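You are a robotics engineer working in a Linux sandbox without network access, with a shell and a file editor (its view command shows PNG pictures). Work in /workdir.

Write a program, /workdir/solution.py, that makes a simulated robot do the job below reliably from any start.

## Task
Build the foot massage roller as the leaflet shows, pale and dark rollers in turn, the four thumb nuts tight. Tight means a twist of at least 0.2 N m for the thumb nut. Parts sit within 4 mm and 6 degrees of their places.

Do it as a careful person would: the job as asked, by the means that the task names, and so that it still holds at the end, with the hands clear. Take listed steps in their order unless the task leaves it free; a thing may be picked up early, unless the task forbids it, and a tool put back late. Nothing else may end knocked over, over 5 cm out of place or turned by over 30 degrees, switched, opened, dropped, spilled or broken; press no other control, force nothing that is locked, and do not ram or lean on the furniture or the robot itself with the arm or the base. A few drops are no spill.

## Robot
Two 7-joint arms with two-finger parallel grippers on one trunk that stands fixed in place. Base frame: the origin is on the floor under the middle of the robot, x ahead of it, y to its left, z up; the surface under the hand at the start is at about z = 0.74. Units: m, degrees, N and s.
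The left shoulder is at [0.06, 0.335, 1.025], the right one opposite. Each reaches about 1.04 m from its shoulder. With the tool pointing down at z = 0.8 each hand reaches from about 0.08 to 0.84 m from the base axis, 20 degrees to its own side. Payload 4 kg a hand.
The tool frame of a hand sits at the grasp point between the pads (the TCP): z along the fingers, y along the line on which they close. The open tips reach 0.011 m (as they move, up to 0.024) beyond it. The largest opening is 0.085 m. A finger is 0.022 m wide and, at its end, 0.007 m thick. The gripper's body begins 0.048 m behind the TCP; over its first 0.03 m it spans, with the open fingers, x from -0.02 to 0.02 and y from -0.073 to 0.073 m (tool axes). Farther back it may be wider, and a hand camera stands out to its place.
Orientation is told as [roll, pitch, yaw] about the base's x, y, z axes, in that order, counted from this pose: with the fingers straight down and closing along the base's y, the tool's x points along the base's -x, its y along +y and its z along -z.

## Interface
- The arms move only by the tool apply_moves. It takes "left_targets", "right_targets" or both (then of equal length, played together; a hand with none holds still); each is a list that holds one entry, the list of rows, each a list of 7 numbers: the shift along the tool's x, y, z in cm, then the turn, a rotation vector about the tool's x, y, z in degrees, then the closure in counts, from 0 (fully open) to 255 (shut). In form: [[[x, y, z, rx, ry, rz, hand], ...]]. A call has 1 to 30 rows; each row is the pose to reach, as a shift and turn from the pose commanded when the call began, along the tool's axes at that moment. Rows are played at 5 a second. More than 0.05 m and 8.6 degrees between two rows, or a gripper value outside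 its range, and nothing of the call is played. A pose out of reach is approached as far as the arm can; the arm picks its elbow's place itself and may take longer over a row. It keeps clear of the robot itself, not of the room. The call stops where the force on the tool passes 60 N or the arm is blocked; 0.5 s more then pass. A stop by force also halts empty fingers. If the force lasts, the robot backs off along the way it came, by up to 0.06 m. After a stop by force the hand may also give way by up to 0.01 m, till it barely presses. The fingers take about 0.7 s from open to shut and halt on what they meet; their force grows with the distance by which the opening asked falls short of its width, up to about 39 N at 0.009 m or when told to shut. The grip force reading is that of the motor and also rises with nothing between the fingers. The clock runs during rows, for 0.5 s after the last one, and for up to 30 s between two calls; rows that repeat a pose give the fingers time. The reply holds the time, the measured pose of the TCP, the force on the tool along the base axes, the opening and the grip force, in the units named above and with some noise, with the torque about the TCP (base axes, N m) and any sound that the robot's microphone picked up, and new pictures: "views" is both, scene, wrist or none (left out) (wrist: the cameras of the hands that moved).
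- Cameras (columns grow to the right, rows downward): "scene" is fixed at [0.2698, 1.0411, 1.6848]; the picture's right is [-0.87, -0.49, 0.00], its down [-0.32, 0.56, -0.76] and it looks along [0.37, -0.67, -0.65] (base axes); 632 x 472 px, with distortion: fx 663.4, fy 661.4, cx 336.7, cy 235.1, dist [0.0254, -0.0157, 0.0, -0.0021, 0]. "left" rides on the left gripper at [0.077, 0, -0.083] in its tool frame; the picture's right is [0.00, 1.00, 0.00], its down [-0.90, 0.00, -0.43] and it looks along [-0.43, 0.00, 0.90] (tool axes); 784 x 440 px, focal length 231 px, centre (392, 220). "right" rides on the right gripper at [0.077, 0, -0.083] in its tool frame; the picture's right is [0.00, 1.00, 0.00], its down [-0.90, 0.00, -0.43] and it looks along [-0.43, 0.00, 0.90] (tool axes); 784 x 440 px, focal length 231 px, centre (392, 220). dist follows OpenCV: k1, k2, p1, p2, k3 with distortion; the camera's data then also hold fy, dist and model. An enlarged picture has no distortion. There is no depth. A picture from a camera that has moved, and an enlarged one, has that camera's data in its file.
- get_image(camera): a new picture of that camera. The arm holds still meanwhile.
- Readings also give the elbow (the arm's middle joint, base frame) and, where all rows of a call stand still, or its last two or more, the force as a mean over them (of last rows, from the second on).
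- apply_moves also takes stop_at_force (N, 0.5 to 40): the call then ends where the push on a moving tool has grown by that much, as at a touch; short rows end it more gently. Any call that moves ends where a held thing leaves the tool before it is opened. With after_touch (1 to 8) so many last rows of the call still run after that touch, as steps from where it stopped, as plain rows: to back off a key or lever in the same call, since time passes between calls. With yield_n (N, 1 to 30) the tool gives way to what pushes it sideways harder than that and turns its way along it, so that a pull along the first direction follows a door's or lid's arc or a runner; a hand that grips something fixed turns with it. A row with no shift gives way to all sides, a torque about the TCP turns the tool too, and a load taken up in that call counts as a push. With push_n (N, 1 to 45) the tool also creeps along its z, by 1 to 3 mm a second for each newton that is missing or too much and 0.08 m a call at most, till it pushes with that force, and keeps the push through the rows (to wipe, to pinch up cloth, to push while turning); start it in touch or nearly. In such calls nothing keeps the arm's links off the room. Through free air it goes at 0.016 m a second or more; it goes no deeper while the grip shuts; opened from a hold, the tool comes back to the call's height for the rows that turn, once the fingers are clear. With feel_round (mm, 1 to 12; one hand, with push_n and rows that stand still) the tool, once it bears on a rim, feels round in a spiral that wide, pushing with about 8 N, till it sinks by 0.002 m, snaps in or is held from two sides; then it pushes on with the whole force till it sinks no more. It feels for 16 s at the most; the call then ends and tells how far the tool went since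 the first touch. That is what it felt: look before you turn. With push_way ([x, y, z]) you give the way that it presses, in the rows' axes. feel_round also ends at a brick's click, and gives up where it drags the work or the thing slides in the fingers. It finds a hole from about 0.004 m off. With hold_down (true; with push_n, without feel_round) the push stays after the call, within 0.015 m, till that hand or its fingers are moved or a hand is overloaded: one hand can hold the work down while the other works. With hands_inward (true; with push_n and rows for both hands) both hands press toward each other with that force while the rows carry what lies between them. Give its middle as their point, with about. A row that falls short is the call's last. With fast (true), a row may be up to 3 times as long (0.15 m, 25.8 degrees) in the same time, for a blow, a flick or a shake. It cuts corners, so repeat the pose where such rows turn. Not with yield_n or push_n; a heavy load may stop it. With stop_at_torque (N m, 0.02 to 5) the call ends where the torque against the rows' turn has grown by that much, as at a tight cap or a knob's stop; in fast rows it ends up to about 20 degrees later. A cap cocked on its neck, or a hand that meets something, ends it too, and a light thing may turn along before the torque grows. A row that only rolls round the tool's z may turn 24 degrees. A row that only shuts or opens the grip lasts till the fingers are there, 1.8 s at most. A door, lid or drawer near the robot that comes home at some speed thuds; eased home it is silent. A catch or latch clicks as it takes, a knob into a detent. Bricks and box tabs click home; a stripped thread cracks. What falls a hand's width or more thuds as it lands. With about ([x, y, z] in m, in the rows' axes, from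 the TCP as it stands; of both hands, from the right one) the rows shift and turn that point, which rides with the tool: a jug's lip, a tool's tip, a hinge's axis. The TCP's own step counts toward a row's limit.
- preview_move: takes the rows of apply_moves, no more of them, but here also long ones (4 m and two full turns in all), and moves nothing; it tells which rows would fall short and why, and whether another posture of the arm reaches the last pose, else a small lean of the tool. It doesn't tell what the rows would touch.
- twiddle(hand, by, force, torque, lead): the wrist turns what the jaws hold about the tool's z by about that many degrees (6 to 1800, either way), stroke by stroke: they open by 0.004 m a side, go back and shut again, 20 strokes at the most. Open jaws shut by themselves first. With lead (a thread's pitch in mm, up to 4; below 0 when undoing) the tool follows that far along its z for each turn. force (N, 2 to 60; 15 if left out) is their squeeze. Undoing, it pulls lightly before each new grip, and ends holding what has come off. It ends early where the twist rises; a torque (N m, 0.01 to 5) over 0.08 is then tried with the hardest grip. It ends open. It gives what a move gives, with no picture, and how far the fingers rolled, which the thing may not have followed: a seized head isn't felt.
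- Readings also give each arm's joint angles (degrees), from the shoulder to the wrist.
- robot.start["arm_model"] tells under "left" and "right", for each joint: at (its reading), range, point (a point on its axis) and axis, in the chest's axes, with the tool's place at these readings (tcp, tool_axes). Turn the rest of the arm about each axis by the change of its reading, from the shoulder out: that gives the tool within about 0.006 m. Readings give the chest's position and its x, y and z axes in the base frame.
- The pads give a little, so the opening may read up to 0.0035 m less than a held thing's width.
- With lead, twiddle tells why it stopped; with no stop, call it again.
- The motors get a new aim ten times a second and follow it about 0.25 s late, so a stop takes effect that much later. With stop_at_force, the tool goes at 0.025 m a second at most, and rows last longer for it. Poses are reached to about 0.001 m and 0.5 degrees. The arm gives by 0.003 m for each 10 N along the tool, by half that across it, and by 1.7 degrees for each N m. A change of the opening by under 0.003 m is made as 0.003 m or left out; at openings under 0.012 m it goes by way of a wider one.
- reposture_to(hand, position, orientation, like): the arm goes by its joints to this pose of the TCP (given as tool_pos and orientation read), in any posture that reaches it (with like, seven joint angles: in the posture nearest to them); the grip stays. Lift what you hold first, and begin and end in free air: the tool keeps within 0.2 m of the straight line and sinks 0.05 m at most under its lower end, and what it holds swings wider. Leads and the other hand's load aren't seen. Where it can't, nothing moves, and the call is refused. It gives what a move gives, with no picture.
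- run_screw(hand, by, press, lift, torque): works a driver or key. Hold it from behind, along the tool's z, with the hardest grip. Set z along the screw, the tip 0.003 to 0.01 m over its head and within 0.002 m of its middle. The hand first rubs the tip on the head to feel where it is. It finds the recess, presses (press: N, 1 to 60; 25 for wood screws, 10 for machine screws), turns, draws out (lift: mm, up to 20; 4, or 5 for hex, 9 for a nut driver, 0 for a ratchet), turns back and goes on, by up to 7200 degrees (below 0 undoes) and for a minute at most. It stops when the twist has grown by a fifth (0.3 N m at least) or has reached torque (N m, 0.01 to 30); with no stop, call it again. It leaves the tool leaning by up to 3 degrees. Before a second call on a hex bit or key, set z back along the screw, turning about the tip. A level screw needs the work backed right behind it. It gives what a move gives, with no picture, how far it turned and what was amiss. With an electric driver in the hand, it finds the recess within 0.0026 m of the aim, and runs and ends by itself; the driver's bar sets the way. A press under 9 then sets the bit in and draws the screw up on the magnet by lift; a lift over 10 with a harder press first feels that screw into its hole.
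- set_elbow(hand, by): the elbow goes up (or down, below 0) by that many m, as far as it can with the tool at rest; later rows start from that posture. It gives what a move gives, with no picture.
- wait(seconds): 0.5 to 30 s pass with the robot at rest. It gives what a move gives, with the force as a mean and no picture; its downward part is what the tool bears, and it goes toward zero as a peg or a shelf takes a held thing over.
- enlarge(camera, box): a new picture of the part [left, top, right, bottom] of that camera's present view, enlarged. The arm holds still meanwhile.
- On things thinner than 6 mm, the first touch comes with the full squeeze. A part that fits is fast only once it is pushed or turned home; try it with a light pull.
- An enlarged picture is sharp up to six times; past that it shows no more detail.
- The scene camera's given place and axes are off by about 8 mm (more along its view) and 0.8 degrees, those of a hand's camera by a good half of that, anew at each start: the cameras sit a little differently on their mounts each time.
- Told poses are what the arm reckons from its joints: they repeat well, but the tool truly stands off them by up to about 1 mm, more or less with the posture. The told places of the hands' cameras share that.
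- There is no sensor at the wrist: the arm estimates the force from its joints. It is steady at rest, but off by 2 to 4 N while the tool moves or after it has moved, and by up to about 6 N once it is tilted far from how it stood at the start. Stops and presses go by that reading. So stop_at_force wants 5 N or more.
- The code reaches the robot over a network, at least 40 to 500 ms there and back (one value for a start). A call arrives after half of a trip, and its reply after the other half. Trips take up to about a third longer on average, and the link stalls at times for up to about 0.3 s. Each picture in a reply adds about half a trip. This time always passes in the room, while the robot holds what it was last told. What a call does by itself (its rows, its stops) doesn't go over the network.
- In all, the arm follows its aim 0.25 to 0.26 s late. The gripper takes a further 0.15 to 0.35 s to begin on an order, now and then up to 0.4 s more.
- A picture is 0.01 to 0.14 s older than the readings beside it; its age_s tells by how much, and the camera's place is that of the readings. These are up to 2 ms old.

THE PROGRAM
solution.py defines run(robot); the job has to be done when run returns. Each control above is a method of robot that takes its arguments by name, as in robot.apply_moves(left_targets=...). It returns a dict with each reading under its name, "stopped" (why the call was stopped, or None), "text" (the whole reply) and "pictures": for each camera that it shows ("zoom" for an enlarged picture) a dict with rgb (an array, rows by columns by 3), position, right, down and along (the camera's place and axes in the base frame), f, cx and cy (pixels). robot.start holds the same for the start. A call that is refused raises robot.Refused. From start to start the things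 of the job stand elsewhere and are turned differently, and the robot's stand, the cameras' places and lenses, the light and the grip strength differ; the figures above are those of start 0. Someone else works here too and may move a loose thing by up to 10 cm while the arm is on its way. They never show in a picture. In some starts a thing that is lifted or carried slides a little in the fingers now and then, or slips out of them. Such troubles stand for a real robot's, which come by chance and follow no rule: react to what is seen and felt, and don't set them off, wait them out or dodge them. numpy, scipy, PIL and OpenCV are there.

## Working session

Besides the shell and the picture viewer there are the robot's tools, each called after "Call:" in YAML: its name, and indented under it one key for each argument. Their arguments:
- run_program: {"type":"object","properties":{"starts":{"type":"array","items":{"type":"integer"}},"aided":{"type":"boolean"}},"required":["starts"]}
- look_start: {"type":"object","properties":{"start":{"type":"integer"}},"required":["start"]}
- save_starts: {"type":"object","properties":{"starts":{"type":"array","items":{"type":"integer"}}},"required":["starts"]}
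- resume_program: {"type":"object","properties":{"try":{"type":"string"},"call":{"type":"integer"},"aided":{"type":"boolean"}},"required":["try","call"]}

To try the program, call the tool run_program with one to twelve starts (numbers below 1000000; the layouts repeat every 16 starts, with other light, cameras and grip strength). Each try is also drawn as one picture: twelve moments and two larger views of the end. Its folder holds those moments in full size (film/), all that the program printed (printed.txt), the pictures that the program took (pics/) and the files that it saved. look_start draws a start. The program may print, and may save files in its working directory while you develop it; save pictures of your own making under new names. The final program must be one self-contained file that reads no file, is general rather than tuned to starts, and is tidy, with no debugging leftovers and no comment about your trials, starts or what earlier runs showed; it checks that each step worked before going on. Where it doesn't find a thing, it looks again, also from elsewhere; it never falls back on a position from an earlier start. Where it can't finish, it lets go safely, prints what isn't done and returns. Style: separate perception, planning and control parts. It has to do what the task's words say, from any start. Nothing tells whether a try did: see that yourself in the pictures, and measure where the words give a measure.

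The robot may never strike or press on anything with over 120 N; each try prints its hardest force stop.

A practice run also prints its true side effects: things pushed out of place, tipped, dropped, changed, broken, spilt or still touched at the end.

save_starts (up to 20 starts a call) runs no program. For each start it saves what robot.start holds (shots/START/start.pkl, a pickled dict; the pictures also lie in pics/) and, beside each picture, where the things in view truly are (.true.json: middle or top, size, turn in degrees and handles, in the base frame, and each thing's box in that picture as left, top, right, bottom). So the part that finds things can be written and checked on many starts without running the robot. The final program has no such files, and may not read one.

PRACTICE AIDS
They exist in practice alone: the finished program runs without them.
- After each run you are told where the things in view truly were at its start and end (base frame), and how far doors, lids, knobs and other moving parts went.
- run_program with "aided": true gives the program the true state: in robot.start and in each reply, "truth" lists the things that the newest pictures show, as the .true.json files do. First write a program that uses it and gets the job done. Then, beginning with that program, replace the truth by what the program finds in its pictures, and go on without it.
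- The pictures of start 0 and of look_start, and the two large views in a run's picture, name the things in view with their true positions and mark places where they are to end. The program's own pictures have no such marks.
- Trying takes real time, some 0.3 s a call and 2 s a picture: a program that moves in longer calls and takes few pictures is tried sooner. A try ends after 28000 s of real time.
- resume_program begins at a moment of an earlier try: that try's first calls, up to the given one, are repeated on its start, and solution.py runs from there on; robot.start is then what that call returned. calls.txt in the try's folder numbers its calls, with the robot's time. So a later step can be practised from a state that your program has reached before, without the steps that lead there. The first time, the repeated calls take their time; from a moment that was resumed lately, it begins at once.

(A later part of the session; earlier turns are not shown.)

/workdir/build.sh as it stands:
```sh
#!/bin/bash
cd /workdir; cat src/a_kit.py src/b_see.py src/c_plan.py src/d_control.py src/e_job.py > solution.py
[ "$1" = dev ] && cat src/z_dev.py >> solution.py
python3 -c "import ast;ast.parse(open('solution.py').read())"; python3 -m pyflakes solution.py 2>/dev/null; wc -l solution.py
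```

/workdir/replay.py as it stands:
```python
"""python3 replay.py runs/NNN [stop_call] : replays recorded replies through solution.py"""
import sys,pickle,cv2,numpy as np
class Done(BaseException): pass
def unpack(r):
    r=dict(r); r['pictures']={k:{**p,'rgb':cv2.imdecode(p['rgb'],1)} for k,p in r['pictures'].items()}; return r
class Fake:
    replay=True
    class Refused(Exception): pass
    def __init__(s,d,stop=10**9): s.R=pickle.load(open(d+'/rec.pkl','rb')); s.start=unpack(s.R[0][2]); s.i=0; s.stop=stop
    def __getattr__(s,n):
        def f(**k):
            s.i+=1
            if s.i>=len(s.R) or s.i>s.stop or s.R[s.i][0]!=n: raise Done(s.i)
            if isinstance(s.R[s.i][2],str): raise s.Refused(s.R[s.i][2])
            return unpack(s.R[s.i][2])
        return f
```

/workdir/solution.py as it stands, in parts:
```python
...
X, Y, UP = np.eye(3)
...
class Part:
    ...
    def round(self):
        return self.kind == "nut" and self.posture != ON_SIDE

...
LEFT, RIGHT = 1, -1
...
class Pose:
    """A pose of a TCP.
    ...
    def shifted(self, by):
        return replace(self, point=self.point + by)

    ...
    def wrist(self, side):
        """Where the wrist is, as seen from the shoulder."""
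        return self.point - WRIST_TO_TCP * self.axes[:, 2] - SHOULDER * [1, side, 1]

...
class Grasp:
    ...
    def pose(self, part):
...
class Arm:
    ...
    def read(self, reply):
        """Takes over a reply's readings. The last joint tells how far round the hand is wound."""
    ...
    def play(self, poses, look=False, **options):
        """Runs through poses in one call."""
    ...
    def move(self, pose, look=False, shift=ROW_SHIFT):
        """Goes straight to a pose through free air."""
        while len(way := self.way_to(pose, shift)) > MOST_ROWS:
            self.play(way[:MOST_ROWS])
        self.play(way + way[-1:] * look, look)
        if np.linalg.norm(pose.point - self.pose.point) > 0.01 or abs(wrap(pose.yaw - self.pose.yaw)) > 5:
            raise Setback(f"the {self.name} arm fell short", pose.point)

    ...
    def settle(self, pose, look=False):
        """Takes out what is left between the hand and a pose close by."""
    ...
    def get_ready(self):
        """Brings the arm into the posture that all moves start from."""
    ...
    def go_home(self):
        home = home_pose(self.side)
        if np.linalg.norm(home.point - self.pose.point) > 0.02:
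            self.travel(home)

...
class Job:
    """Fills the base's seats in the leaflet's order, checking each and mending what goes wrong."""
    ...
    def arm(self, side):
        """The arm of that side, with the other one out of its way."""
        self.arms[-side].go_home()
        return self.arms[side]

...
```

Call:
run_program:
  starts: [214,215,216,217,218,219,220,221,222,223,224,225]

```text
start 214: the program ran to its end; ended at 1256 s after 499 calls; force stops 0; side effects: none; picture: runs/040_start214/film.png
truly, at the start (base frame, m): roller base middle [0.795, 0.033, 0.775], turned -97.0 degrees; notched bar middle [0.67, 0.23, 0.755], turned 3.0 degrees; top rail middle [0.734, 0.345, 0.746], turned -5.0 degrees; notched bar middle [0.776, 0.282, 0.755], turned -1.0 degrees; top rail middle [0.814, 0.413, 0.746], turned -2.0 degrees; ribbed roller middle [0.64, -0.202, 0.762], turned -68.0 degrees; studded roller middle [0.695, -0.341, 0.762], turned -68.0 degrees; ribbed roller middle [0.658, -0.248, 0.762], turned -68.0 degrees; studded roller middle [0.714, -0.388, 0.762], turned -68.0 degrees; ribbed roller middle [0.677, -0.295, 0.762], turned -68.0 degrees; thumb nut middle [0.646, 0.141, 0.747], turned 177.0 degrees; thumb nut middle [0.586, 0.125, 0.747], turned -168.0 degrees; thumb nut middle [0.665, 0.013, 0.747], turned -169.0 degrees; thumb nut middle [0.591, -0.002, 0.747], turned 143.0 degrees; roller rest middle [0.677, -0.295, 0.746], turned -68.0 degrees
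truly, at the end (base frame, m): roller base middle [0.665, 0.036, 0.775], turned -90.0 degrees; notched bar middle [0.726, 0.036, 0.773], turned -90.0 degrees; top rail middle [0.725, 0.035, 0.794], turned -90.0 degrees; notched bar middle [0.605, 0.036, 0.773], turned -90.0 degrees; top rail middle [0.605, 0.036, 0.794], turned -90.0 degrees; ribbed roller middle [0.667, 0.136, 0.782], turned -90.0 degrees; studded roller middle [0.666, 0.086, 0.782], turned -90.0 degrees; ribbed roller middle [0.664, 0.036, 0.782], turned -90.0 degrees; studded roller middle [0.665, -0.014, 0.782], turned -90.0 degrees; ribbed roller middle [0.664, -0.064, 0.782], turned -90.0 degrees; thumb nut middle [0.55, 0.07, 0.747], turned -153.0 degrees; thumb nut middle [0.725, 0.164, 0.807], turned 118.0 degrees; thumb nut middle [0.55, -0.06, 0.747], turned 161.0 degrees; thumb nut middle [0.55, 0.0, 0.747], turned 113.0 degrees; roller rest middle [0.677, -0.295, 0.746], turned -68.0 degrees
dark roller in notch 2: the fingers met something at a stud
near rail: the fingers met something at a stud
near rail: the fingers met something at a stud
near left nut: the fingers met something at a stud
near left nut: the fingers met something at a stud
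near left nut: the fingers met something at a stud
near left nut: the fingers met something at a stud
near left nut: the fingers met something at a stud
near left nut: the fingers met something at a stud
near left nut: the fingers met something at a stud
Not done: near left nut, far right nut, near right nut.

start 215: the program ran to its end; ended at 1837 s after 637 calls; force stops 0; side effects: none; picture: runs/040_start215/film.png
truly, at the start (base frame, m): roller base middle [0.797, 0.047, 0.775], turned -110.0 degrees; notched bar middle [0.756, 0.253, 0.755], turned -5.0 degrees; top rail middle [0.741, 0.394, 0.746], turned 1.0 degrees; notched bar middle [0.715, 0.317, 0.755], turned 0.0 degrees; top rail middle [0.81, 0.465, 0.746], turned -3.0 degrees; ribbed roller middle [0.737, -0.185, 0.762], turned -98.0 degrees; studded roller middle [0.715, -0.333, 0.762], turned -98.0 degrees; ribbed roller middle [0.73, -0.234, 0.762], turned -98.0 degrees; studded roller middle [0.708, -0.383, 0.762], turned -98.0 degrees; ribbed roller middle [0.722, -0.284, 0.762], turned -98.0 degrees; thumb nut middle [0.606, 0.134, 0.747], turned -168.0 degrees; thumb nut middle [0.566, 0.057, 0.747], turned -175.0 degrees; thumb nut middle [0.62, 0.084, 0.747], turned -157.0 degrees; thumb nut middle [0.63, -0.066, 0.747], turned 179.0 degrees; roller rest middle [0.722, -0.284, 0.746], turned -98.0 degrees
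truly, at the end (base frame, m): roller base middle [0.66, 0.029, 0.775], turned -91.0 degrees; notched bar middle [0.721, 0.029, 0.773], turned -91.0 degrees; top rail middle [0.721, 0.029, 0.794], turned -91.0 degrees; notched bar middle [0.6, 0.029, 0.773], turned -91.0 degrees; top rail middle [0.6, 0.029, 0.794], turned -91.0 degrees; ribbed roller middle [0.661, 0.129, 0.782], turned -90.0 degrees; studded roller middle [0.661, 0.079, 0.782], turned -91.0 degrees; ribbed roller middle [0.66, 0.029, 0.782], turned -90.0 degrees; studded roller middle [0.66, -0.021, 0.782], turned -91.0 degrees; ribbed roller middle [0.659, -0.071, 0.782], turned -90.0 degrees; thumb nut middle [0.721, 0.156, 0.807], turned 106.0 degrees; thumb nut middle [0.601, 0.157, 0.807], turned 98.0 degrees; thumb nut middle [0.599, -0.099, 0.807], turned -112.0 degrees; thumb nut middle [0.719, -0.1, 0.807], turned -149.0 degrees; roller rest middle [0.722, -0.284, 0.746], turned -98.0 degrees
far bar: the bar part is not where it was
near bar: the bar part is not where it was
near bar: the bar part is not where it was
The foot massage roller is built.

start 216: the program ran to its end; ended at 1649 s after 617 calls; force stops 0; side effects: none; picture: runs/040_start216/film.png
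truly, at the start (base frame, m): roller base middle [0.783, 0.033, 0.775], turned -90.0 degrees; notched bar middle [0.686, 0.224, 0.755], turned -4.0 degrees; top rail middle [0.713, 0.368, 0.746], turned 1.0 degrees; notched bar middle [0.708, 0.312, 0.755], turned -2.0 degrees; top rail middle [0.671, 0.461, 0.746], turned -17.0 degrees; ribbed roller middle [0.758, -0.177, 0.762], turned -83.0 degrees; studded roller middle [0.775, -0.326, 0.762], turned -83.0 degrees; ribbed roller middle [0.764, -0.227, 0.762], turned -83.0 degrees; studded roller middle [0.781, -0.376, 0.762], turned -83.0 degrees; ribbed roller middle [0.77, -0.277, 0.762], turned -83.0 degrees; thumb nut middle [0.599, 0.162, 0.747], turned 171.0 degrees; thumb nut middle [0.599, 0.07, 0.747], turned 147.0 degrees; thumb nut middle [0.625, -0.092, 0.747], turned 172.0 degrees; thumb nut middle [0.584, -0.037, 0.747], turned -161.0 degrees; roller rest middle [0.77, -0.277, 0.746], turned -83.0 degrees
truly, at the end (base frame, m): roller base middle [0.649, 0.028, 0.775], turned -92.0 degrees; notched bar middle [0.709, 0.027, 0.773], turned -92.0 degrees; top rail middle [0.71, 0.026, 0.794], turned -92.0 degrees; notched bar middle [0.59, 0.03, 0.773], turned -92.0 degrees; top rail middle [0.59, 0.031, 0.794], turned -92.0 degrees; ribbed roller middle [0.652, 0.128, 0.782], turned -92.0 degrees; studded roller middle [0.651, 0.078, 0.782], turned -92.0 degrees; ribbed roller middle [0.649, 0.028, 0.782], turned -91.0 degrees; studded roller middle [0.649, -0.022, 0.782], turned -92.0 degrees; ribbed roller middle [0.648, -0.072, 0.782], turned -91.0 degrees; thumb nut middle [0.713, 0.154, 0.807], turned 99.0 degrees; thumb nut middle [0.593, 0.158, 0.807], turned 60.0 degrees; thumb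 nut middle [0.705, -0.101, 0.807], turned 143.0 degrees; thumb nut middle [0.585, -0.098, 0.807], turned -130.0 degrees; roller rest middle [0.77, -0.277, 0.746], turned -83.0 degrees
The foot massage roller is built.

start 217: the program ran to its end; ended at 1973 s after 652 calls; force stops 0; side effects: none; picture: runs/040_start217/film.png
truly, at the start (base frame, m): roller base middle [0.747, 0.033, 0.775], turned -85.0 degrees; notched bar middle [0.718, 0.24, 0.755], turned -11.0 degrees; top rail middle [0.8, 0.39, 0.746], turned 1.0 degrees; notched bar middle [0.768, 0.325, 0.755], turned -4.0 degrees; top rail middle [0.776, 0.468, 0.746], turned 3.0 degrees; ribbed roller middle [0.746, -0.186, 0.762], turned -92.0 degrees; studded roller middle [0.742, -0.336, 0.762], turned -92.0 degrees; ribbed roller middle [0.745, -0.236, 0.762], turned -92.0 degrees; studded roller middle [0.74, -0.386, 0.762], turned -92.0 degrees; ribbed roller middle [0.743, -0.286, 0.762], turned -92.0 degrees; thumb nut middle [0.558, 0.042, 0.747], turned 173.0 degrees; thumb nut middle [0.588, 0.094, 0.747], turned 173.0 degrees; thumb nut middle [0.629, 0.02, 0.747], turned 168.0 degrees; thumb nut middle [0.629, -0.067, 0.747], turned 179.0 degrees
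truly, at the end (base frame, m): roller base middle [0.661, 0.03, 0.775], turned -90.0 degrees; notched bar middle [0.602, 0.031, 0.773], turned -90.0 degrees; top rail middle [0.722, 0.03, 0.794], turned -90.0 degrees; notched bar middle [0.722, 0.03, 0.773], turned -90.0 degrees; top rail middle [0.602, 0.03, 0.794], turned -90.0 degrees; ribbed roller middle [0.663, 0.131, 0.782], turned -91.0 degrees; studded roller middle [0.663, 0.081, 0.782], turned -90.0 degrees; ribbed roller middle [0.662, 0.031, 0.782], turned -91.0 degrees; studded roller middle [0.662, -0.019, 0.782], turned -91.0 degrees; ribbed roller middle [0.663, -0.07, 0.782], turned -91.0 degrees; thumb nut middle [0.602, 0.159, 0.807], turned 52.0 degrees; thumb nut middle [0.722, 0.158, 0.807], turned 85.0 degrees; thumb nut middle [0.6, -0.097, 0.807], turned -163.0 degrees; thumb nut middle [0.72, -0.098, 0.807], turned -150.0 degrees; roller rest middle [0.743, -0.286, 0.746], turned -92.0 degrees
far bar: the bar part is not where it was
near left nut: the left arm stopped: stopped in row 3 (left hand): the held thing left the tool; the commanded pose is now the measured one
near left nut: the left arm fell short
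The foot massage roller is built.

start 218: the program ran to its end; ended at 1662 s after 602 calls; force stops 0; side effects: none; picture: runs/040_start218/film.png
truly, at the start (base frame, m): roller base middle [0.738, 0.033, 0.775], turned -82.0 degrees; notched bar middle [0.74, 0.247, 0.755], turned -11.0 degrees; top rail middle [0.722, 0.389, 0.746], turned 0.0 degrees; notched bar middle [0.719, 0.324, 0.755], turned 4.0 degrees; top rail middle [0.75, 0.459, 0.746], turned -13.0 degrees; ribbed roller middle [0.781, -0.17, 0.762], turned -93.0 degrees; studded roller middle [0.773, -0.32, 0.762], turned -93.0 degrees; ribbed roller middle [0.778, -0.22, 0.762], turned -93.0 degrees; studded roller middle [0.77, -0.37, 0.762], turned -93.0 degrees; ribbed roller middle [0.776, -0.27, 0.762], turned -93.0 degrees; thumb nut middle [0.575, 0.161, 0.747], turned 169.0 degrees; thumb nut middle [0.597, 0.063, 0.747], turned -175.0 degrees; thumb nut middle [0.6, 0.01, 0.747], turned -179.0 degrees; thumb nut middle [0.549, 0.044, 0.747], turned -175.0 degrees
truly, at the end (base frame, m): roller base middle [0.657, 0.031, 0.775], turned -90.0 degrees; notched bar middle [0.717, 0.032, 0.773], turned -90.0 degrees; top rail middle [0.718, 0.03, 0.794], turned -90.0 degrees; notched bar middle [0.598, 0.03, 0.773], turned -90.0 degrees; top rail middle [0.597, 0.03, 0.794], turned -90.0 degrees; ribbed roller middle [0.657, 0.131, 0.782], turned -90.0 degrees; studded roller middle [0.658, 0.081, 0.782], turned -90.0 degrees; ribbed roller middle [0.657, 0.031, 0.782], turned -89.0 degrees; studded roller middle [0.658, -0.019, 0.782], turned -90.0 degrees; ribbed roller middle [0.657, -0.069, 0.782], turned -89.0 degrees; thumb nut middle [0.717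, 0.159, 0.807], turned 110.0 degrees; thumb nut middle [0.597, 0.159, 0.807], turned 97.0 degrees; thumb nut middle [0.717, -0.097, 0.807], turned -149.0 degrees; thumb nut middle [0.597, -0.097, 0.807], turned -116.0 degrees; roller rest middle [0.776, -0.27, 0.746], turned -93.0 degrees
far bar: the nut part is not where it was
The foot massage roller is built.

start 219: the program ran to its end; ended at 1807 s after 639 calls; force stops 0; side effects: none; picture: runs/040_start219/film.png
truly, at the start (base frame, m): roller base middle [0.78, 0.067, 0.775], turned -84.0 degrees; notched bar middle [0.741, 0.266, 0.755], turned 2.0 degrees; top rail middle [0.742, 0.38, 0.746], turned -2.0 degrees; notched bar middle [0.697, 0.315, 0.755], turned 0.0 degrees; top rail middle [0.805, 0.443, 0.746], turned -7.0 degrees; ribbed roller middle [0.714, -0.157, 0.762], turned -120.0 degrees; studded roller middle [0.64, -0.287, 0.762], turned -120.0 degrees; ribbed roller middle [0.69, -0.2, 0.762], turned -120.0 degrees; studded roller middle [0.616, -0.33, 0.762], turned -120.0 degrees; ribbed roller middle [0.665, -0.243, 0.762], turned -120.0 degrees; thumb nut middle [0.577, 0.164, 0.747], turned -158.0 degrees; thumb nut middle [0.607, 0.089, 0.747], turned -155.0 degrees; thumb nut middle [0.662, 0.048, 0.747], turned 176.0 degrees; thumb nut middle [0.579, 0.003, 0.747], turned 169.0 degrees; roller rest middle [0.665, -0.243, 0.746], turned -120.0 degrees
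truly, at the end (base frame, m): roller base middle [0.65, 0.051, 0.775], turned -90.0 degrees; notched bar middle [0.711, 0.05, 0.773], turned -90.0 degrees; top rail middle [0.711, 0.05, 0.794], turned -90.0 degrees; notched bar middle [0.59, 0.051, 0.773], turned -90.0 degrees; top rail middle [0.591, 0.051, 0.794], turned -90.0 degrees; ribbed roller middle [0.65, 0.151, 0.782], turned -91.0 degrees; studded roller middle [0.651, 0.1, 0.782], turned -90.0 degrees; ribbed roller middle [0.649, 0.051, 0.782], turned -90.0 degrees; studded roller middle [0.65, 0.001, 0.782], turned -91.0 degrees; ribbed roller middle [0.649, -0.049, 0.782], turned -90.0 degrees; thumb nut middle [0.711, 0.179, 0.807], turned 133.0 degrees; thumb nut middle [0.591, 0.179, 0.807], turned 120.0 degrees; thumb nut middle [0.709, -0.077, 0.807], turned -105.0 degrees; thumb nut middle [0.589, -0.077, 0.807], turned -158.0 degrees; roller rest middle [0.665, -0.243, 0.746], turned -120.0 degrees
near right nut: the nut has slid in the fingers
The foot massage roller is built.

start 220: the program ran to its end; ended at 1785 s after 624 calls; force stops 0; side effects: none; picture: runs/040_start220/film.png
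truly, at the start (base frame, m): roller base middle [0.758, 0.054, 0.775], turned -85.0 degrees; notched bar middle [0.778, 0.274, 0.755], turned -1.0 degrees; top rail middle [0.836, 0.384, 0.746], turned -3.0 degrees; notched bar middle [0.686, 0.324, 0.755], turned -1.0 degrees; top rail middle [0.715, 0.483, 0.746], turned -14.0 degrees; ribbed roller middle [0.717, -0.216, 0.762], turned -115.0 degrees; studded roller middle [0.653, -0.352, 0.762], turned -115.0 degrees; ribbed roller middle [0.696, -0.262, 0.762], turned -115.0 degrees; studded roller middle [0.632, -0.397, 0.762], turned -115.0 degrees; ribbed roller middle [0.674, -0.307, 0.762], turned -115.0 degrees; thumb nut middle [0.592, 0.13, 0.747], turned -162.0 degrees; thumb nut middle [0.569, 0.043, 0.747], turned -175.0 degrees; thumb nut middle [0.632, 0.018, 0.747], turned 174.0 degrees; thumb nut middle [0.572, -0.032, 0.747], turned 155.0 degrees; roller rest middle [0.674, -0.307, 0.746], turned -115.0 degrees
truly, at the end (base frame, m): roller base middle [0.657, 0.029, 0.775], turned -91.0 degrees; notched bar middle [0.718, 0.028, 0.773], turned -91.0 degrees; top rail middle [0.717, 0.029, 0.794], turned -91.0 degrees; notched bar middle [0.597, 0.031, 0.773], turned -91.0 degrees; top rail middle [0.597, 0.03, 0.794], turned -91.0 degrees; ribbed roller middle [0.659, 0.129, 0.782], turned -92.0 degrees; studded roller middle [0.658, 0.08, 0.782], turned -92.0 degrees; ribbed roller middle [0.657, 0.03, 0.782], turned -92.0 degrees; studded roller middle [0.657, -0.02, 0.782], turned -92.0 degrees; ribbed roller middle [0.656, -0.071, 0.782], turned -92.0 degrees; thumb nut middle [0.719, 0.156, 0.807], turned 107.0 degrees; thumb nut middle [0.599, 0.159, 0.807], turned 95.0 degrees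; thumb nut middle [0.714, -0.1, 0.807], turned -174.0 degrees; thumb nut middle [0.594, -0.097, 0.807], turned -178.0 degrees; roller rest middle [0.674, -0.307, 0.746], turned -115.0 degrees
The foot massage roller is built.

start 221: the program ran to its end; ended at 1703 s after 638 calls; force stops 0; side effects: none; picture: runs/040_start221/film.png
truly, at the start (base frame, m): roller base middle [0.76, 0.051, 0.775], turned -97.0 degrees; notched bar middle [0.725, 0.246, 0.755], turned 1.0 degrees; top rail middle [0.698, 0.383, 0.746], turned 0.0 degrees; notched bar middle [0.794, 0.325, 0.755], turned 2.0 degrees; top rail middle [0.67, 0.473, 0.746], turned 5.0 degrees; ribbed roller middle [0.686, -0.177, 0.762], turned -69.0 degrees; studded roller middle [0.739, -0.317, 0.762], turned -69.0 degrees; ribbed roller middle [0.704, -0.224, 0.762], turned -69.0 degrees; studded roller middle [0.757, -0.364, 0.762], turned -69.0 degrees; ribbed roller middle [0.722, -0.271, 0.762], turned -69.0 degrees; thumb nut middle [0.547, 0.097, 0.747], turned 152.0 degrees; thumb nut middle [0.607, 0.082, 0.747], turned -154.0 degrees; thumb nut middle [0.609, 0.031, 0.747], turned 169.0 degrees; thumb nut middle [0.616, -0.067, 0.747], turned 167.0 degrees; roller rest middle [0.722, -0.271, 0.746], turned -69.0 degrees
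truly, at the end (base frame, m): roller base middle [0.658, 0.031, 0.775], turned -90.0 degrees; notched bar middle [0.718, 0.031, 0.773], turned -90.0 degrees; top rail middle [0.717, 0.031, 0.794], turned -90.0 degrees; notched bar middle [0.598, 0.031, 0.773], turned -90.0 degrees; top rail middle [0.599, 0.029, 0.794], turned -90.0 degrees; ribbed roller middle [0.657, 0.131, 0.782], turned -90.0 degrees; studded roller middle [0.658, 0.081, 0.782], turned -90.0 degrees; ribbed roller middle [0.658, 0.031, 0.782], turned -90.0 degrees; studded roller middle [0.658, -0.019, 0.782], turned -90.0 degrees; ribbed roller middle [0.659, -0.069, 0.782], turned -90.0 degrees; thumb nut middle [0.717, 0.159, 0.807], turned 37.0 degrees; thumb nut middle [0.597, 0.158, 0.807], turned 108.0 degrees; thumb nut middle [0.599, -0.098, 0.807], turned -98.0 degrees; thumb nut middle [0.719, -0.097, 0.807], turned -160.0 degrees; roller rest middle [0.722, -0.271, 0.746], turned -69.0 degrees
pale roller in notch 5: the pale part slipped out
near rail: the rail part slipped out
The foot massage roller is built.

start 222: the program ran to its end; ended at 1805 s after 666 calls; force stops 0; side effects: none; picture: runs/040_start222/film.png
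truly, at the start (base frame, m): roller base middle [0.727, 0.048, 0.775], turned -89.0 degrees; notched bar middle [0.723, 0.232, 0.755], turned -4.0 degrees; top rail middle [0.713, 0.381, 0.746], turned 5.0 degrees; notched bar middle [0.752, 0.304, 0.755], turned 8.0 degrees; top rail middle [0.784, 0.449, 0.746], turned 3.0 degrees; ribbed roller middle [0.777, -0.202, 0.762], turned -122.0 degrees; studded roller middle [0.698, -0.329, 0.762], turned -122.0 degrees; ribbed roller middle [0.751, -0.244, 0.762], turned -122.0 degrees; studded roller middle [0.671, -0.371, 0.762], turned -122.0 degrees; ribbed roller middle [0.724, -0.287, 0.762], turned -122.0 degrees; thumb nut middle [0.582, 0.148, 0.747], turned 156.0 degrees; thumb nut middle [0.583, 0.089, 0.747], turned -167.0 degrees; thumb nut middle [0.592, 0.041, 0.747], turned 161.0 degrees; thumb nut middle [0.611, -0.071, 0.747], turned 156.0 degrees
truly, at the end (base frame, m): roller base middle [0.657, 0.032, 0.775], turned -90.0 degrees; notched bar middle [0.718, 0.033, 0.773], turned -90.0 degrees; top rail middle [0.717, 0.031, 0.794], turned -90.0 degrees; notched bar middle [0.597, 0.033, 0.773], turned -90.0 degrees; top rail middle [0.597, 0.032, 0.794], turned -90.0 degrees; ribbed roller middle [0.658, 0.132, 0.782], turned -90.0 degrees; studded roller middle [0.657, 0.083, 0.782], turned -90.0 degrees; ribbed roller middle [0.658, 0.033, 0.782], turned -90.0 degrees; studded roller middle [0.658, -0.017, 0.782], turned -90.0 degrees; ribbed roller middle [0.657, -0.067, 0.782], turned -90.0 degrees; thumb nut middle [0.717, 0.16, 0.807], turned 82.0 degrees; thumb nut middle [0.597, 0.16, 0.807], turned 165.0 degrees; thumb nut middle [0.597, -0.096, 0.807], turned -106.0 degrees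; thumb nut middle [0.717, -0.096, 0.807], turned -161.0 degrees; roller rest middle [0.724, -0.287, 0.746], turned -122.0 degrees
pale roller in notch 5: the pale part slipped out
near left nut: the nut part slipped out
The foot massage roller is built.

start 223: the program ran to its end; ended at 1667 s after 636 calls; force stops 0; side effects: none; picture: runs/040_start223/film.png
truly, at the start (base frame, m): roller base middle [0.798, 0.05, 0.775], turned -84.0 degrees; notched bar middle [0.753, 0.267, 0.755], turned 4.0 degrees; top rail middle [0.736, 0.384, 0.746], turned -1.0 degrees; notched bar middle [0.73, 0.336, 0.755], turned 0.0 degrees; top rail middle [0.683, 0.456, 0.746], turned -12.0 degrees; ribbed roller middle [0.603, -0.171, 0.762], turned -59.0 degrees; studded roller middle [0.679, -0.3, 0.762], turned -59.0 degrees; ribbed roller middle [0.628, -0.214, 0.762], turned -59.0 degrees; studded roller middle [0.705, -0.343, 0.762], turned -59.0 degrees; ribbed roller middle [0.654, -0.257, 0.762], turned -59.0 degrees; thumb nut middle [0.61, 0.198, 0.747], turned 147.0 degrees; thumb nut middle [0.671, 0.08, 0.747], turned 174.0 degrees; thumb nut middle [0.603, 0.004, 0.747], turned -164.0 degrees; thumb nut middle [0.647, -0.066, 0.747], turned 158.0 degrees; roller rest middle [0.654, -0.257, 0.746], turned -59.0 degrees
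truly, at the end (base frame, m): roller base middle [0.648, 0.049, 0.775], turned -91.0 degrees; notched bar middle [0.707, 0.047, 0.773], turned -91.0 degrees; top rail middle [0.708, 0.048, 0.794], turned -91.0 degrees; notched bar middle [0.588, 0.051, 0.773], turned -91.0 degrees; top rail middle [0.588, 0.049, 0.794], turned -91.0 degrees; ribbed roller middle [0.649, 0.149, 0.782], turned -92.0 degrees; studded roller middle [0.649, 0.099, 0.782], turned -92.0 degrees; ribbed roller middle [0.647, 0.049, 0.782], turned -91.0 degrees; studded roller middle [0.646, -0.001, 0.782], turned -92.0 degrees; ribbed roller middle [0.645, -0.051, 0.782], turned -91.0 degrees; thumb nut middle [0.71, 0.175, 0.807], turned 87.0 degrees; thumb nut middle [0.591, 0.178, 0.807], turned 83.0 degrees; thumb nut middle [0.585, -0.078, 0.807], turned -136.0 degrees; thumb nut middle [0.705, -0.081, 0.807], turned 157.0 degrees; roller rest middle [0.654, -0.257, 0.746], turned -59.0 degrees
near bar: the bar part slipped out
The foot massage roller is built.

start 224: the program ran to its end; ended at 1588 s after 604 calls; force stops 0; side effects: none; picture: runs/040_start224/film.png
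truly, at the start (base frame, m): roller base middle [0.767, 0.057, 0.775], turned -82.0 degrees; notched bar middle [0.675, 0.272, 0.755], turned -2.0 degrees; top rail middle [0.735, 0.387, 0.746], turned 1.0 degrees; notched bar middle [0.678, 0.333, 0.755], turned -1.0 degrees; top rail middle [0.72, 0.475, 0.746], turned -10.0 degrees; ribbed roller middle [0.714, -0.171, 0.762], turned -68.0 degrees; studded roller middle [0.771, -0.31, 0.762], turned -68.0 degrees; ribbed roller middle [0.733, -0.217, 0.762], turned -68.0 degrees; studded roller middle [0.789, -0.356, 0.762], turned -68.0 degrees; ribbed roller middle [0.752, -0.264, 0.762], turned -68.0 degrees; thumb nut middle [0.594, 0.151, 0.747], turned -168.0 degrees; thumb nut middle [0.632, 0.067, 0.747], turned 177.0 degrees; thumb nut middle [0.604, 0.01, 0.747], turned -162.0 degrees; thumb nut middle [0.545, 0.075, 0.747], turned -159.0 degrees; roller rest middle [0.752, -0.264, 0.746], turned -68.0 degrees
truly, at the end (base frame, m): roller base middle [0.65, 0.049, 0.775], turned -90.0 degrees; notched bar middle [0.711, 0.05, 0.773], turned -90.0 degrees; top rail middle [0.711, 0.049, 0.794], turned -90.0 degrees; notched bar middle [0.59, 0.049, 0.773], turned -90.0 degrees; top rail middle [0.591, 0.049, 0.794], turned -90.0 degrees; ribbed roller middle [0.65, 0.15, 0.782], turned -90.0 degrees; studded roller middle [0.65, 0.099, 0.782], turned -90.0 degrees; ribbed roller middle [0.65, 0.049, 0.782], turned -89.0 degrees; studded roller middle [0.65, -0.001, 0.782], turned -90.0 degrees; ribbed roller middle [0.65, -0.051, 0.782], turned -89.0 degrees; thumb nut middle [0.71, 0.177, 0.807], turned 110.0 degrees; thumb nut middle [0.71, -0.079, 0.807], turned -90.0 degrees; thumb nut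 middle [0.59, -0.079, 0.807], turned -131.0 degrees; thumb nut middle [0.59, 0.177, 0.807], turned 83.0 degrees; roller rest middle [0.752, -0.264, 0.746], turned -68.0 degrees
The foot massage roller is built.

start 225: the program ran to its end; ended at 2035 s after 868 calls; force stops 0; side effects: none; picture: runs/040_start225/film.png
truly, at the start (base frame, m): roller base middle [0.77, 0.065, 0.775], turned -101.0 degrees; notched bar middle [0.73, 0.262, 0.755], turned 1.0 degrees; top rail middle [0.767, 0.387, 0.746], turned 0.0 degrees; notched bar middle [0.773, 0.32, 0.755], turned 3.0 degrees; top rail middle [0.694, 0.47, 0.746], turned 2.0 degrees; ribbed roller middle [0.633, -0.151, 0.762], turned -65.0 degrees; studded roller middle [0.695, -0.287, 0.762], turned -65.0 degrees; ribbed roller middle [0.653, -0.196, 0.762], turned -65.0 degrees; studded roller middle [0.716, -0.333, 0.762], turned -65.0 degrees; ribbed roller middle [0.674, -0.242, 0.762], turned -65.0 degrees; thumb nut middle [0.605, 0.198, 0.747], turned 163.0 degrees; thumb nut middle [0.611, 0.126, 0.747], turned -179.0 degrees; thumb nut middle [0.591, 0.064, 0.747], turned 148.0 degrees; thumb nut middle [0.586, -0.04, 0.747], turned 176.0 degrees; roller rest middle [0.674, -0.242, 0.746], turned -65.0 degrees
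truly, at the end (base frame, m): roller base middle [0.641, 0.07, 0.775], turned -91.0 degrees; notched bar middle [0.701, 0.069, 0.773], turned -90.0 degrees; top rail middle [0.702, 0.069, 0.794], turned -91.0 degrees; notched bar middle [0.581, 0.071, 0.773], turned -91.0 degrees; top rail middle [0.581, 0.071, 0.794], turned -90.0 degrees; ribbed roller middle [0.642, 0.17, 0.782], turned -91.0 degrees; studded roller middle [0.642, 0.12, 0.782], turned -91.0 degrees; ribbed roller middle [0.641, 0.07, 0.782], turned -91.0 degrees; studded roller middle [0.64, 0.02, 0.782], turned -91.0 degrees; ribbed roller middle [0.641, -0.03, 0.782], turned -91.0 degrees; thumb nut middle [0.582, 0.199, 0.807], turned 138.0 degrees; thumb nut middle [0.702, 0.198, 0.807], turned 50.0 degrees; thumb nut middle [0.699, -0.058, 0.807], turned 136.0 degrees; thumb nut middle [0.579, -0.057, 0.807], turned 176.0 degrees; roller rest middle [0.674, -0.242, 0.746], turned -65.0 degrees
dark roller in notch 4: the dark part slipped out
The foot massage roller is built.
```

```bash
cd /workdir && ls runs/040_start214 | head; head -c 1500 runs/040_start214/calls.txt; echo; grep -l -E "base has moved|base is not where|base part is not" runs/*/printed.txt; grep -c "draw_base" runs/0[23]*/log.txt | grep -v ":1$" | head -30; cat tmp/resume.py
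```

```text
calls.txt
film
film.png
pics
printed.txt
solution.py
1 1.4 s apply_moves
2 5.5 s reposture_to
3 7.9 s apply_moves
4 9.0 s apply_moves
5 12.7 s reposture_to
6 15.1 s apply_moves
7 17.6 s apply_moves
8 19.8 s apply_moves
9 21.9 s apply_moves
10 24.1 s apply_moves
11 27.5 s apply_moves
12 30.0 s apply_moves
13 32.2 s apply_moves
14 34.2 s apply_moves
15 36.4 s apply_moves
16 42.3 s apply_moves
17 45.0 s apply_moves
18 47.6 s apply_moves
19 49.8 s apply_moves
20 52.6 s apply_moves
21 55.2 s apply_moves
22 60.8 s apply_moves
23 64.0 s apply_moves
24 66.6 s apply_moves
25 69.3 s apply_moves
26 71.3 s apply_moves
27 74.1 s apply_moves
28 76.8 s apply_moves
29 106.1 s apply_moves
30 108.3 s apply_moves
31 110.6 s apply_moves
32 112.2 s apply_moves
33 113.6 s apply_moves
34 115.7 s apply_moves
35 117.5 s apply_moves
36 119.3 s apply_moves
37 120.8 s apply_moves
38 123.7 s apply_moves
39 127.5 s apply_moves
40 129.7 s apply_moves
41 131.9 s apply_moves
42 133.2 s apply_moves
43 134.2 s apply_moves
44 135.2 s apply_moves
45 137.1 s apply_moves
46 138.4 s apply_moves
47 140.5 s apply_moves
48 142.3 s apply_moves
49 143.8 s apply_moves
50 145.2 s apply_moves
51 149.2 s apply_moves
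52 152.4 s apply_moves
53 154.6 s apply_moves
54 156.9 s apply_moves
55 158.2 s apply_moves
56 159.4 s apply_moves
57 160.5 s apply_moves
58 161.9 s apply_moves
59 163.3 s apply_moves
60 165.3 s apply_moves
61 167.2 s apply_moves
62 168.6 s apply_moves
63 170.1 s apply_moves
64 173.2 s apply_moves
65 177.7 s apply_moves
66 179.8 s apply_moves
67 181.9 s apply_move
runs/010_start112/printed.txt
runs/010_start114/printed.txt
runs/010_start117/printed.txt
runs/010_start123/printed.txt
runs/011_start123/printed.txt
runs/015_start147/printed.txt
runs/020_start162/log.txt:0
runs/021_start162/log.txt:0
runs/022_start162/log.txt:0
runs/023_start168/log.txt:6
runs/023_start169/log.txt:6
runs/023_start170/log.txt:6
runs/023_start171/log.txt:0
runs/023_start172/log.txt:6
runs/023_start173/log.txt:6
runs/023_start174/log.txt:6
runs/023_start175/log.txt:6
runs/023_start176/log.txt:6
runs/023_start177/log.txt:6
runs/024_start169/log.txt:0
runs/025_start178/log.txt:6
runs/025_start179/log.txt:6
runs/025_start180/log.txt:6
runs/025_start181/log.txt:6
runs/025_start182/log.txt:6
runs/025_start183/log.txt:6
runs/025_start184/log.txt:6
runs/025_start185/log.txt:6
runs/025_start186/log.txt:6
runs/025_start187/log.txt:6
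runs/025_start188/log.txt:6
runs/025_start189/log.txt:6
runs/026_start178/log.txt:0
runs/027_start185/log.txt:0
runs/030_start190/log.txt:6
runs/030_start191/log.txt:6
"""resume.py run call : appends to solution.py the job's state at that call (a 'fill' or 'recover' line of log.txt)"""
import sys,base64,zlib; sys.path.insert(0,'/workdir')
from replay import *
import os
run,N=sys.argv[1],int(sys.argv[2]); f=f'/workdir/{run}/snap{N}.txt'
if not os.path.exists(f):
    G={'__name__':'sol'}; exec(open(f'/workdir/{run}/solution.py').read(),G); snap={}
    def hook(name):
        f0=getattr(G['Job'],name)
        def g(self,*a):
            if G['NOW']['n']==N and not snap:
                s=self.scene; P=lambda p:p and dict(vars(p))
                snap.update(base=P(s.base),filled=[x.name for x in s.filled],loose=[P(p) for p in s.loose],cradles=[P(p) for p in s.cradles],room=s.room,
                  arms={k:dict(camera=dict(vars(v.camera)),place=v.camera_place,opening=v.opening,held=P(v.held)) for k,v in self.arms.items()},setback=(str(a[0]),a[0].place) if name=='recover' else None)
                raise Done()
            return f0(self,*a)
        setattr(G['Job'],name,g)
    hook('fill'); hook('recover')
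    import io,contextlib
    with contextlib.redirect_stdout(io.StringIO()): G['run'](Fake(f'/workdir/{run}',N))
    assert snap; open(f,'w').write(base64.b64encode(zlib.compress(pickle.dumps(snap))).decode())
open('/workdir/solution.py','a').write(f'''
import base64,zlib
SNAP=pickle.loads(zlib.decompress(base64.b64decode("{open(f).read()}")))
def _arm_init(self,robot,side):
    a=SNAP['arms'][side]; self.robot,self.side,self.name=robot,side,"left" if side==LEFT else "right"
    self.camera=Camera(); vars(self.camera).update(a['camera']); self.strength=0; self.held=a['held'] and Part(**a['held']); self.opening=a['opening']; self.held_width=a['held'] and 2*self.held.half[1]; self.camera_place=a['place']; self.read(robot.start)
Arm.__init__=_arm_init; _ready=Arm.get_ready; Arm.get_ready=lambda s:None
_survey=Job.survey
def _first(self,*a,**k):
    Arm.get_ready=_ready; Job.survey=_survey; self.calibrated=True; s=self.scene; s.base=SNAP['base'] and Part(**SNAP['base']); s.filled=[x for x in SEATS if x.name in SNAP['filled']]
    s.loose=[Part(**p) for p in SNAP['loose']]; s.cradles=[Part(**p) for p in SNAP['cradles']]; s.room=SNAP['room']
    if SNAP['setback']: self.recover(Setback(*SNAP['setback']))
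Job.survey=_first
''')
```

```bash
cd /workdir && python3 - <<'E'
import re,glob,numpy as np
# drift of the base (as measured) from after the drawing to any later time, and reach slack
G={'__name__':'x'}; exec(open('solution.py').read(),G)
out=[]
for f in sorted(glob.glob('runs/03[09]_*/log.txt')+glob.glob('runs/02[2-7]_*/log.txt')):
    L=open(f).read().split('\n'); goal=None; P=[]
    for l in L:
        m=re.search(r'draw_base base\[\s*([\d.]+)\s+([-\d.]+)',l)
        if m: goal=np.array([float(m[1]),float(m[2])])
        m=re.search(r'inspect base ok \[\s*([\d.]+)\s+([-\d.]+)',l)
        if m and goal is not None: P.append(np.array([float(m[1]),float(m[2])])-goal)
    if len(P)>20:
        P=np.array(P); print(f[5:17],goal,'first',P[0].round(1),'x range',P[:,0].min().round(1),P[:,0].max().round(1),'y',P[:,1].min().round(1),P[:,1].max().round(1))
E
```

```text
023_start169 [660.  30.] first [ 0.  -1.1] x range -0.9 0.7 y -1.5 1.0
023_start170 [660.  30.] first [-0.5 -1.2] x range -0.8 0.9 y -1.4 1.5
023_start172 [660.  30.] first [-1.1  0.2] x range -1.3 0.2 y 0.0 2.2
023_start173 [660.  30.] first [1.4 1.6] x range -0.1 2.0 y 0.2 2.9
023_start174 [660.  30.] first [1.4 0.2] x range 0.5 3.1 y -0.7 2.4
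023_start175 [650.  50.] first [ 1.9 -0.6] x range 0.8 2.5 y -2.0 -0.3
023_start176 [650.  50.] first [-0.5  1.2] x range -1.9 0.0 y -0.4 1.8
023_start177 [640.  70.] first [-0.8 -0.4] x range -0.8 0.4 y -1.8 -0.4
025_start179 [650.  50.] first [ 0.9 -0.9] x range -0.5 1.0 y -2.3 -0.6
025_start180 [660.  30.] first [1.3 0.2] x range -0.2 1.7 y -0.8 0.7
025_start181 [650.  50.] first [-2.9  0. ] x range -3.5 0.9 y -1.7 0.8
025_start182 [660.  30.] first [-0.6  1.2] x range -1.9 0.3 y -0.1 2.0
025_start183 [660.  30.] first [-2.3 -1.2] x range -2.5 -1.3 y -1.4 0.0
025_start184 [660.  30.] first [ 0.1 -0.3] x range -1.4 1.0 y -0.7 0.2
025_start185 [660.  30.] first [-0.9 -0.3] x range -1.7 0.1 y -1.9 -0.3
025_start186 [660.  30.] first [0.3 0.6] x range -1.0 0.7 y -1.6 0.8
025_start187 [640.  70.] first [-1.3 -0.5] x range -2.0 -0.6 y -0.7 0.0
025_start188 [660.  30.] first [-0.9 -0.1] x range -0.9 0.5 y -2.6 0.1
025_start189 [660.  30.] first [-0.9  1. ] x range -1.8 0.4 y -0.7 2.5
030_start190 [660.  30.] first [0.8 0.7] x range -2.5 1.1 y -0.5 1.4
030_start191 [650.  50.] first [ 1. -1.] x range -11.7 1.3 y -1.3 0.2
030_start192 [650.  50.] first [-1.3 -0.2] x range -11.1 -1.2 y -1.1 0.6
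030_start193 [640.  70.] first [ 1.1 -0.6] x range -1.6 1.1 y -3.7 -0.5
030_start194 [650.  50.] first [-0.2 -0.2] x range -1.8 0.2 y -0.7 1.0
030_start195 [650.  50.] first [1.7 0.1] x range -5.3 2.2 y -1.9 0.4
030_start196 [660.  30.] first [2.1 0.4] x range -2.4 2.1 y -0.8 2.0
030_start197 [650.  50.] first [-0.5 -1.3] x range -1.1 0.6 y -1.3 1.5
030_start198 [660.  30.] first [-0.4 -1.4] x range -1.9 0.7 y -1.9 -0.7
030_start199 [660.  30.] first [ 0.3 -0.8] x range -7.6 0.4 y -0.8 2.5
030_start200 [660.  30.] first [0.6 0. ] x range -1.5 0.6 y -0.9 1.3
030_start201 [660.  30.] first [ 0.7 -0.1] x range -3.7 0.8 y -0.3 1.3
039_start202 [660.  30.] first [ 1.3 -0.5] x range -2.9 1.7 y -1.9 1.3
039_start203 [640.  70.] first [-0.2 -0.1] x range -1.6 0.6 y -0.9 1.0
039_start204 [660.  30.] first [0.8 0.9] x range -0.1 1.7 y -0.8 2.3
039_start205 [660.  30.] first [0.9 0.4] x range 0.2 1.3 y -0.2 0.7
039_start206 [660.  30.] first [ 0.1 -1.1] x range -0.5 1.1 y -3.2 -0.3
039_start207 [650.  50.] first [ 1.4 -1.1] x range 1.2 2.3 y -1.9 -0.1
039_start208 [650.  50.] first [2.1 0. ] x range 0.2 2.6 y -2.6 1.1
039_start209 [640.  70.] first [ 1.  -0.1] x range -0.5 1.3 y -0.8 0.2
039_start210 [650.  50.] first [0.  0.2] x range -6.3 1.0 y -4.3 1.9
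039_start211 [650.  50.] first [0.5 0.4] x range 0.3 1.0 y 0.2 1.0
039_start212 [660.  30.] first [2.5 1.4] x range 1.0 3.1 y 0.8 2.8
039_start213 [650.  50.] first [-1.1  2.3] x range -2.8 -0.6 y 1.0 3.1
```

```bash
cd /workdir && grep -h -E "base" runs/010_start1{12,14,17,23}/printed.txt runs/011_start123/printed.txt runs/015_start147/printed.txt | cut -c1-120 | sort | uniq -c | sort -rn | head -12; cat exp.py | head -30; sed -n 1,60p devlib.py; grep -n " fill " runs/039_start212/log.txt
```

```text
     26 far bar: the base is not where it was
      4 far rail: the base is not where it was
      2 far bar: the base is not to be found
def run(robot):
    L=Arm(robot,'left'); Rr=Arm(robot,'right'); Arm.report=lambda s,*a: None
    data=[]
    def shot(A,tag,p,R):
        A.go(p,R,hold=2,views='wrist'); c=A.last['pictures'][A.side]
        data.append(dict(side=A.side,tag=tag,cam=c,p=A.p,R=A.R,q=A.last[A.side+'_joint angles'],gap=A.last[A.side+'_finger_gap'],truth=A.last['truth'],err=A.p-p))
    def nadir(x,y,h,R): return np.array([x,y,0.74+h])-R@[0.077,0,-0.083]
    for A,sg in ((L,1),(Rr,-1)):
        A.last=robot.reposture_to(hand=A.side,position=[0.5,0.38*sg,1.0],orientation=[0,0,90*sg],like=[-9,30,-17,80,8,71,85])
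    b=np.array([0.77,0.05,0])
    for A,sg,ys in ((L,1,(0.47,0.33,0.19,0.05)),(Rr,-1,(-0.37,-0.23,-0.09,0.05))):
        for y in ys: R=ori(179*sg,25); shot(A,'survey',nadir(0.70,y,0.32,R),R)
        T=[t for d in data for t in d['truth'] if 'base' in t['name']]; b=np.array(T[0]['centre'])*[1,1,0]
        for yaw,pitch,dx,dy,h in ((179,25,-0.10,0.06,0.23),(135,25,-0.12,0.10,0.23),(90,25,-0.08,0.12,0.23),(100,0,-0.12,0.22,0.21),(50,0,-0.19,0.16,0.21),(0,0,-0.22,0.10,0.21)):
            R=ori(yaw*sg,pitch); shot(A,'cal',nadir(b[0]+dx,b[1]+dy*sg,h,R),R)
        A.go([0.55,0.3*sg,0.95],ori(90*sg,0))
        for name in (('bar','rail') if A is L else ('ribbed','studded')):
            t=[t for d in data for t in d['truth'] if name in t['name']][0]; y=(t['yaw']+90)%180-90 if A is L else (t['yaw']+180)%180-90
            A.grip=counts(0.04); shot(A,name,np.array([*t['centre'][:2],0.86]),ori(180+y,25))
        A.go([0.5,0.38*sg,1.0],ori(120*sg,0))
    pickle.dump(data,open('data.pkl','wb'))
    print(max(np.linalg.norm(d['err']) for d in data))
import pickle, time
import numpy as np
from scipy.spatial.transform import Rotation as Rot
np.set_printoptions(precision=4, suppress=True, linewidth=160)
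R0=np.diag([-1.,1,-1])
def ori(yaw=0,pitch=0,roll=0):
    return Rot.from_euler('z',yaw,degrees=True).as_matrix()@Rot.from_euler('xy',[roll,pitch],degrees=True).as_matrix()@R0
class Arm:
    def __init__(s,robot,side):
        s.r=robot; s.side=side; s.last=robot.start; s.grip=0; s.log=[]
        s.grip=int(round(255*(1-robot.start[side+'_finger_gap']/0.085))) if robot.start[side+'_finger_gap']<0.083 else 0
    @property
    def p(s): return np.array(s.last[s.side+'_tool_pos'])
    @property
    def R(s): return Rot.from_euler('xyz',s.last[s.side+'_orientation'],degrees=True).as_matrix()@R0
    def rows(s,rows,**k):
        k.setdefault('views','none')
        s.last=s.r.apply_moves(**{s.side+'_targets':[rows]},**k); return s.last
    def go(s,p,R=None,grip=None,step=0.04,rstep=7,hold=0,**k):
        R=s.R if R is None else R
        if grip is not None: s.grip=grip
        d=s.R.T@(np.array(p)-s.p); w=Rot.from_matrix(s.R.T@R).as_rotvec(degrees=True)
        n=max(1,int(np.ceil(max(np.linalg.norm(d)/step,np.linalg.norm(w)/rstep))))
        rows=[[*map(float,d*100*i/n),*map(float,w*i/n),s.grip] for i in range(1,n+1)]
        rows+=[rows[-1]]*hold
        s.rows(rows,**k)
        s.report(p,R); return s.last
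    def report(s,p=None,R=None):
        L=s.last; h=s.side
        print(h,'t',L['clock'],'p',s.p,L[h+'_orientation'],'err',None if p is None else (s.p-p)*1000,'F',L[h+'_wrist_force'],'T',L[h+'_torque'],'gap',L[h+'_finger_gap'],L[h+'_gripper_force'],'q',L[h+'_joint angles'],L['stopped'])
    def pic(s):
        r=s.r.get_image(camera=s.side); c=r['pictures'][s.side]
        print('  cam in tool',s.R.T@(c['position']-s.p), s.R.T@c['along'], s.R.T@c['right'])
        s.cam=c; return c
    def zoom(s,P,k=6):
        c=s.cam; d=np.array(P)-c['position']; u=c['cx']+c['f']*(d@c['right'])/(d@c['along']); v=c['cy']+c['f']*(d@c['down'])/(d@c['along'])
        w,h=392/k,220/k
        u=np.clip(u,w,784-w); v=np.clip(v,h,440-h)
        r=s.r.enlarge(camera=s.side,box=[int(u-w),int(v-h),int(u+w),int(v+h)])
        return r['pictures']['zoom']
def things(robot,name): return [t for t in robot.start['truth'] if t['name']==name]
def both(A,B,pa,Ra,pb,Rb,n,**k):
    T={}
    for S,p,R in ((A,pa,Ra),(B,pb,Rb)):
        d=S.R.T@(np.array(p)-S.p); w=Rot.from_matrix(S.R.T@R).as_rotvec(degrees=True)
        T[S.side+'_targets']=[[[*map(float,d*100*i/n),*map(float,w*i/n),S.grip] for i in range(1,n+1)]]
    k.setdefault('views','none')
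    A.last=B.last=A.r.apply_moves(**T,**k); A.report(pa); B.report(pb)
def Rz(a): return Rot.from_euler('z',a,degrees=True).as_matrix()
def counts(gap): return int(round(255*(1-gap/0.085)))
79:#84 t204 fill far bar
97:#109 t248 fill near bar
112:#131 t286 fill pale roller in notch 1
129:#149 t319 fill pale roller in notch 3
146:#165 t347 fill pale roller in notch 5
163:#184 t376 fill dark roller in notch 2
179:#201 t404 fill dark roller in notch 4
195:#218 t433 fill far rail
213:#244 t482 fill near rail
228:#260 t514 fill far left nut
251:#346 t795 fill near left nut
265:#362 t818 fill near left nut
288:#445 t1097 fill far right nut
310:#531 t1365 fill near right nut
```

```bash
cd /workdir && ./build.sh && cat >> solution.py <<'E'

def run(robot):
    job=Job(robot); arm=job.arms[RIGHT]; arm.get_ready()
    for z,pitch,yaw in ((0.875,0,-90),(0.86,0,-60),(0.875,25,-180)):
        for d in (0.720,0.724,0.727,0.730,0.733,0.736,0.74):
            p=Pose(np.array([0.6,-0.09,z]),yaw,pitch)
            if pitch: p=p.shifted(0.1*UP)
            while np.linalg.norm(p.wrist(RIGHT))<d: p=p.shifted(0.0002*X)
            try:
                arm.move(p); arm.settle(p); arm.play([arm.pose]*2); s=''
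            except Setback as e: s=e
            print(d,p.point.round(3),((arm.pose.point-p.point)*1000).round(1),(arm.pose.angles-p.angles).round(1),arm.joints[3],s)
        arm.move(p.shifted(-0.1*X))
    arm.go_home()
E
```

```text
1678 solution.py
```

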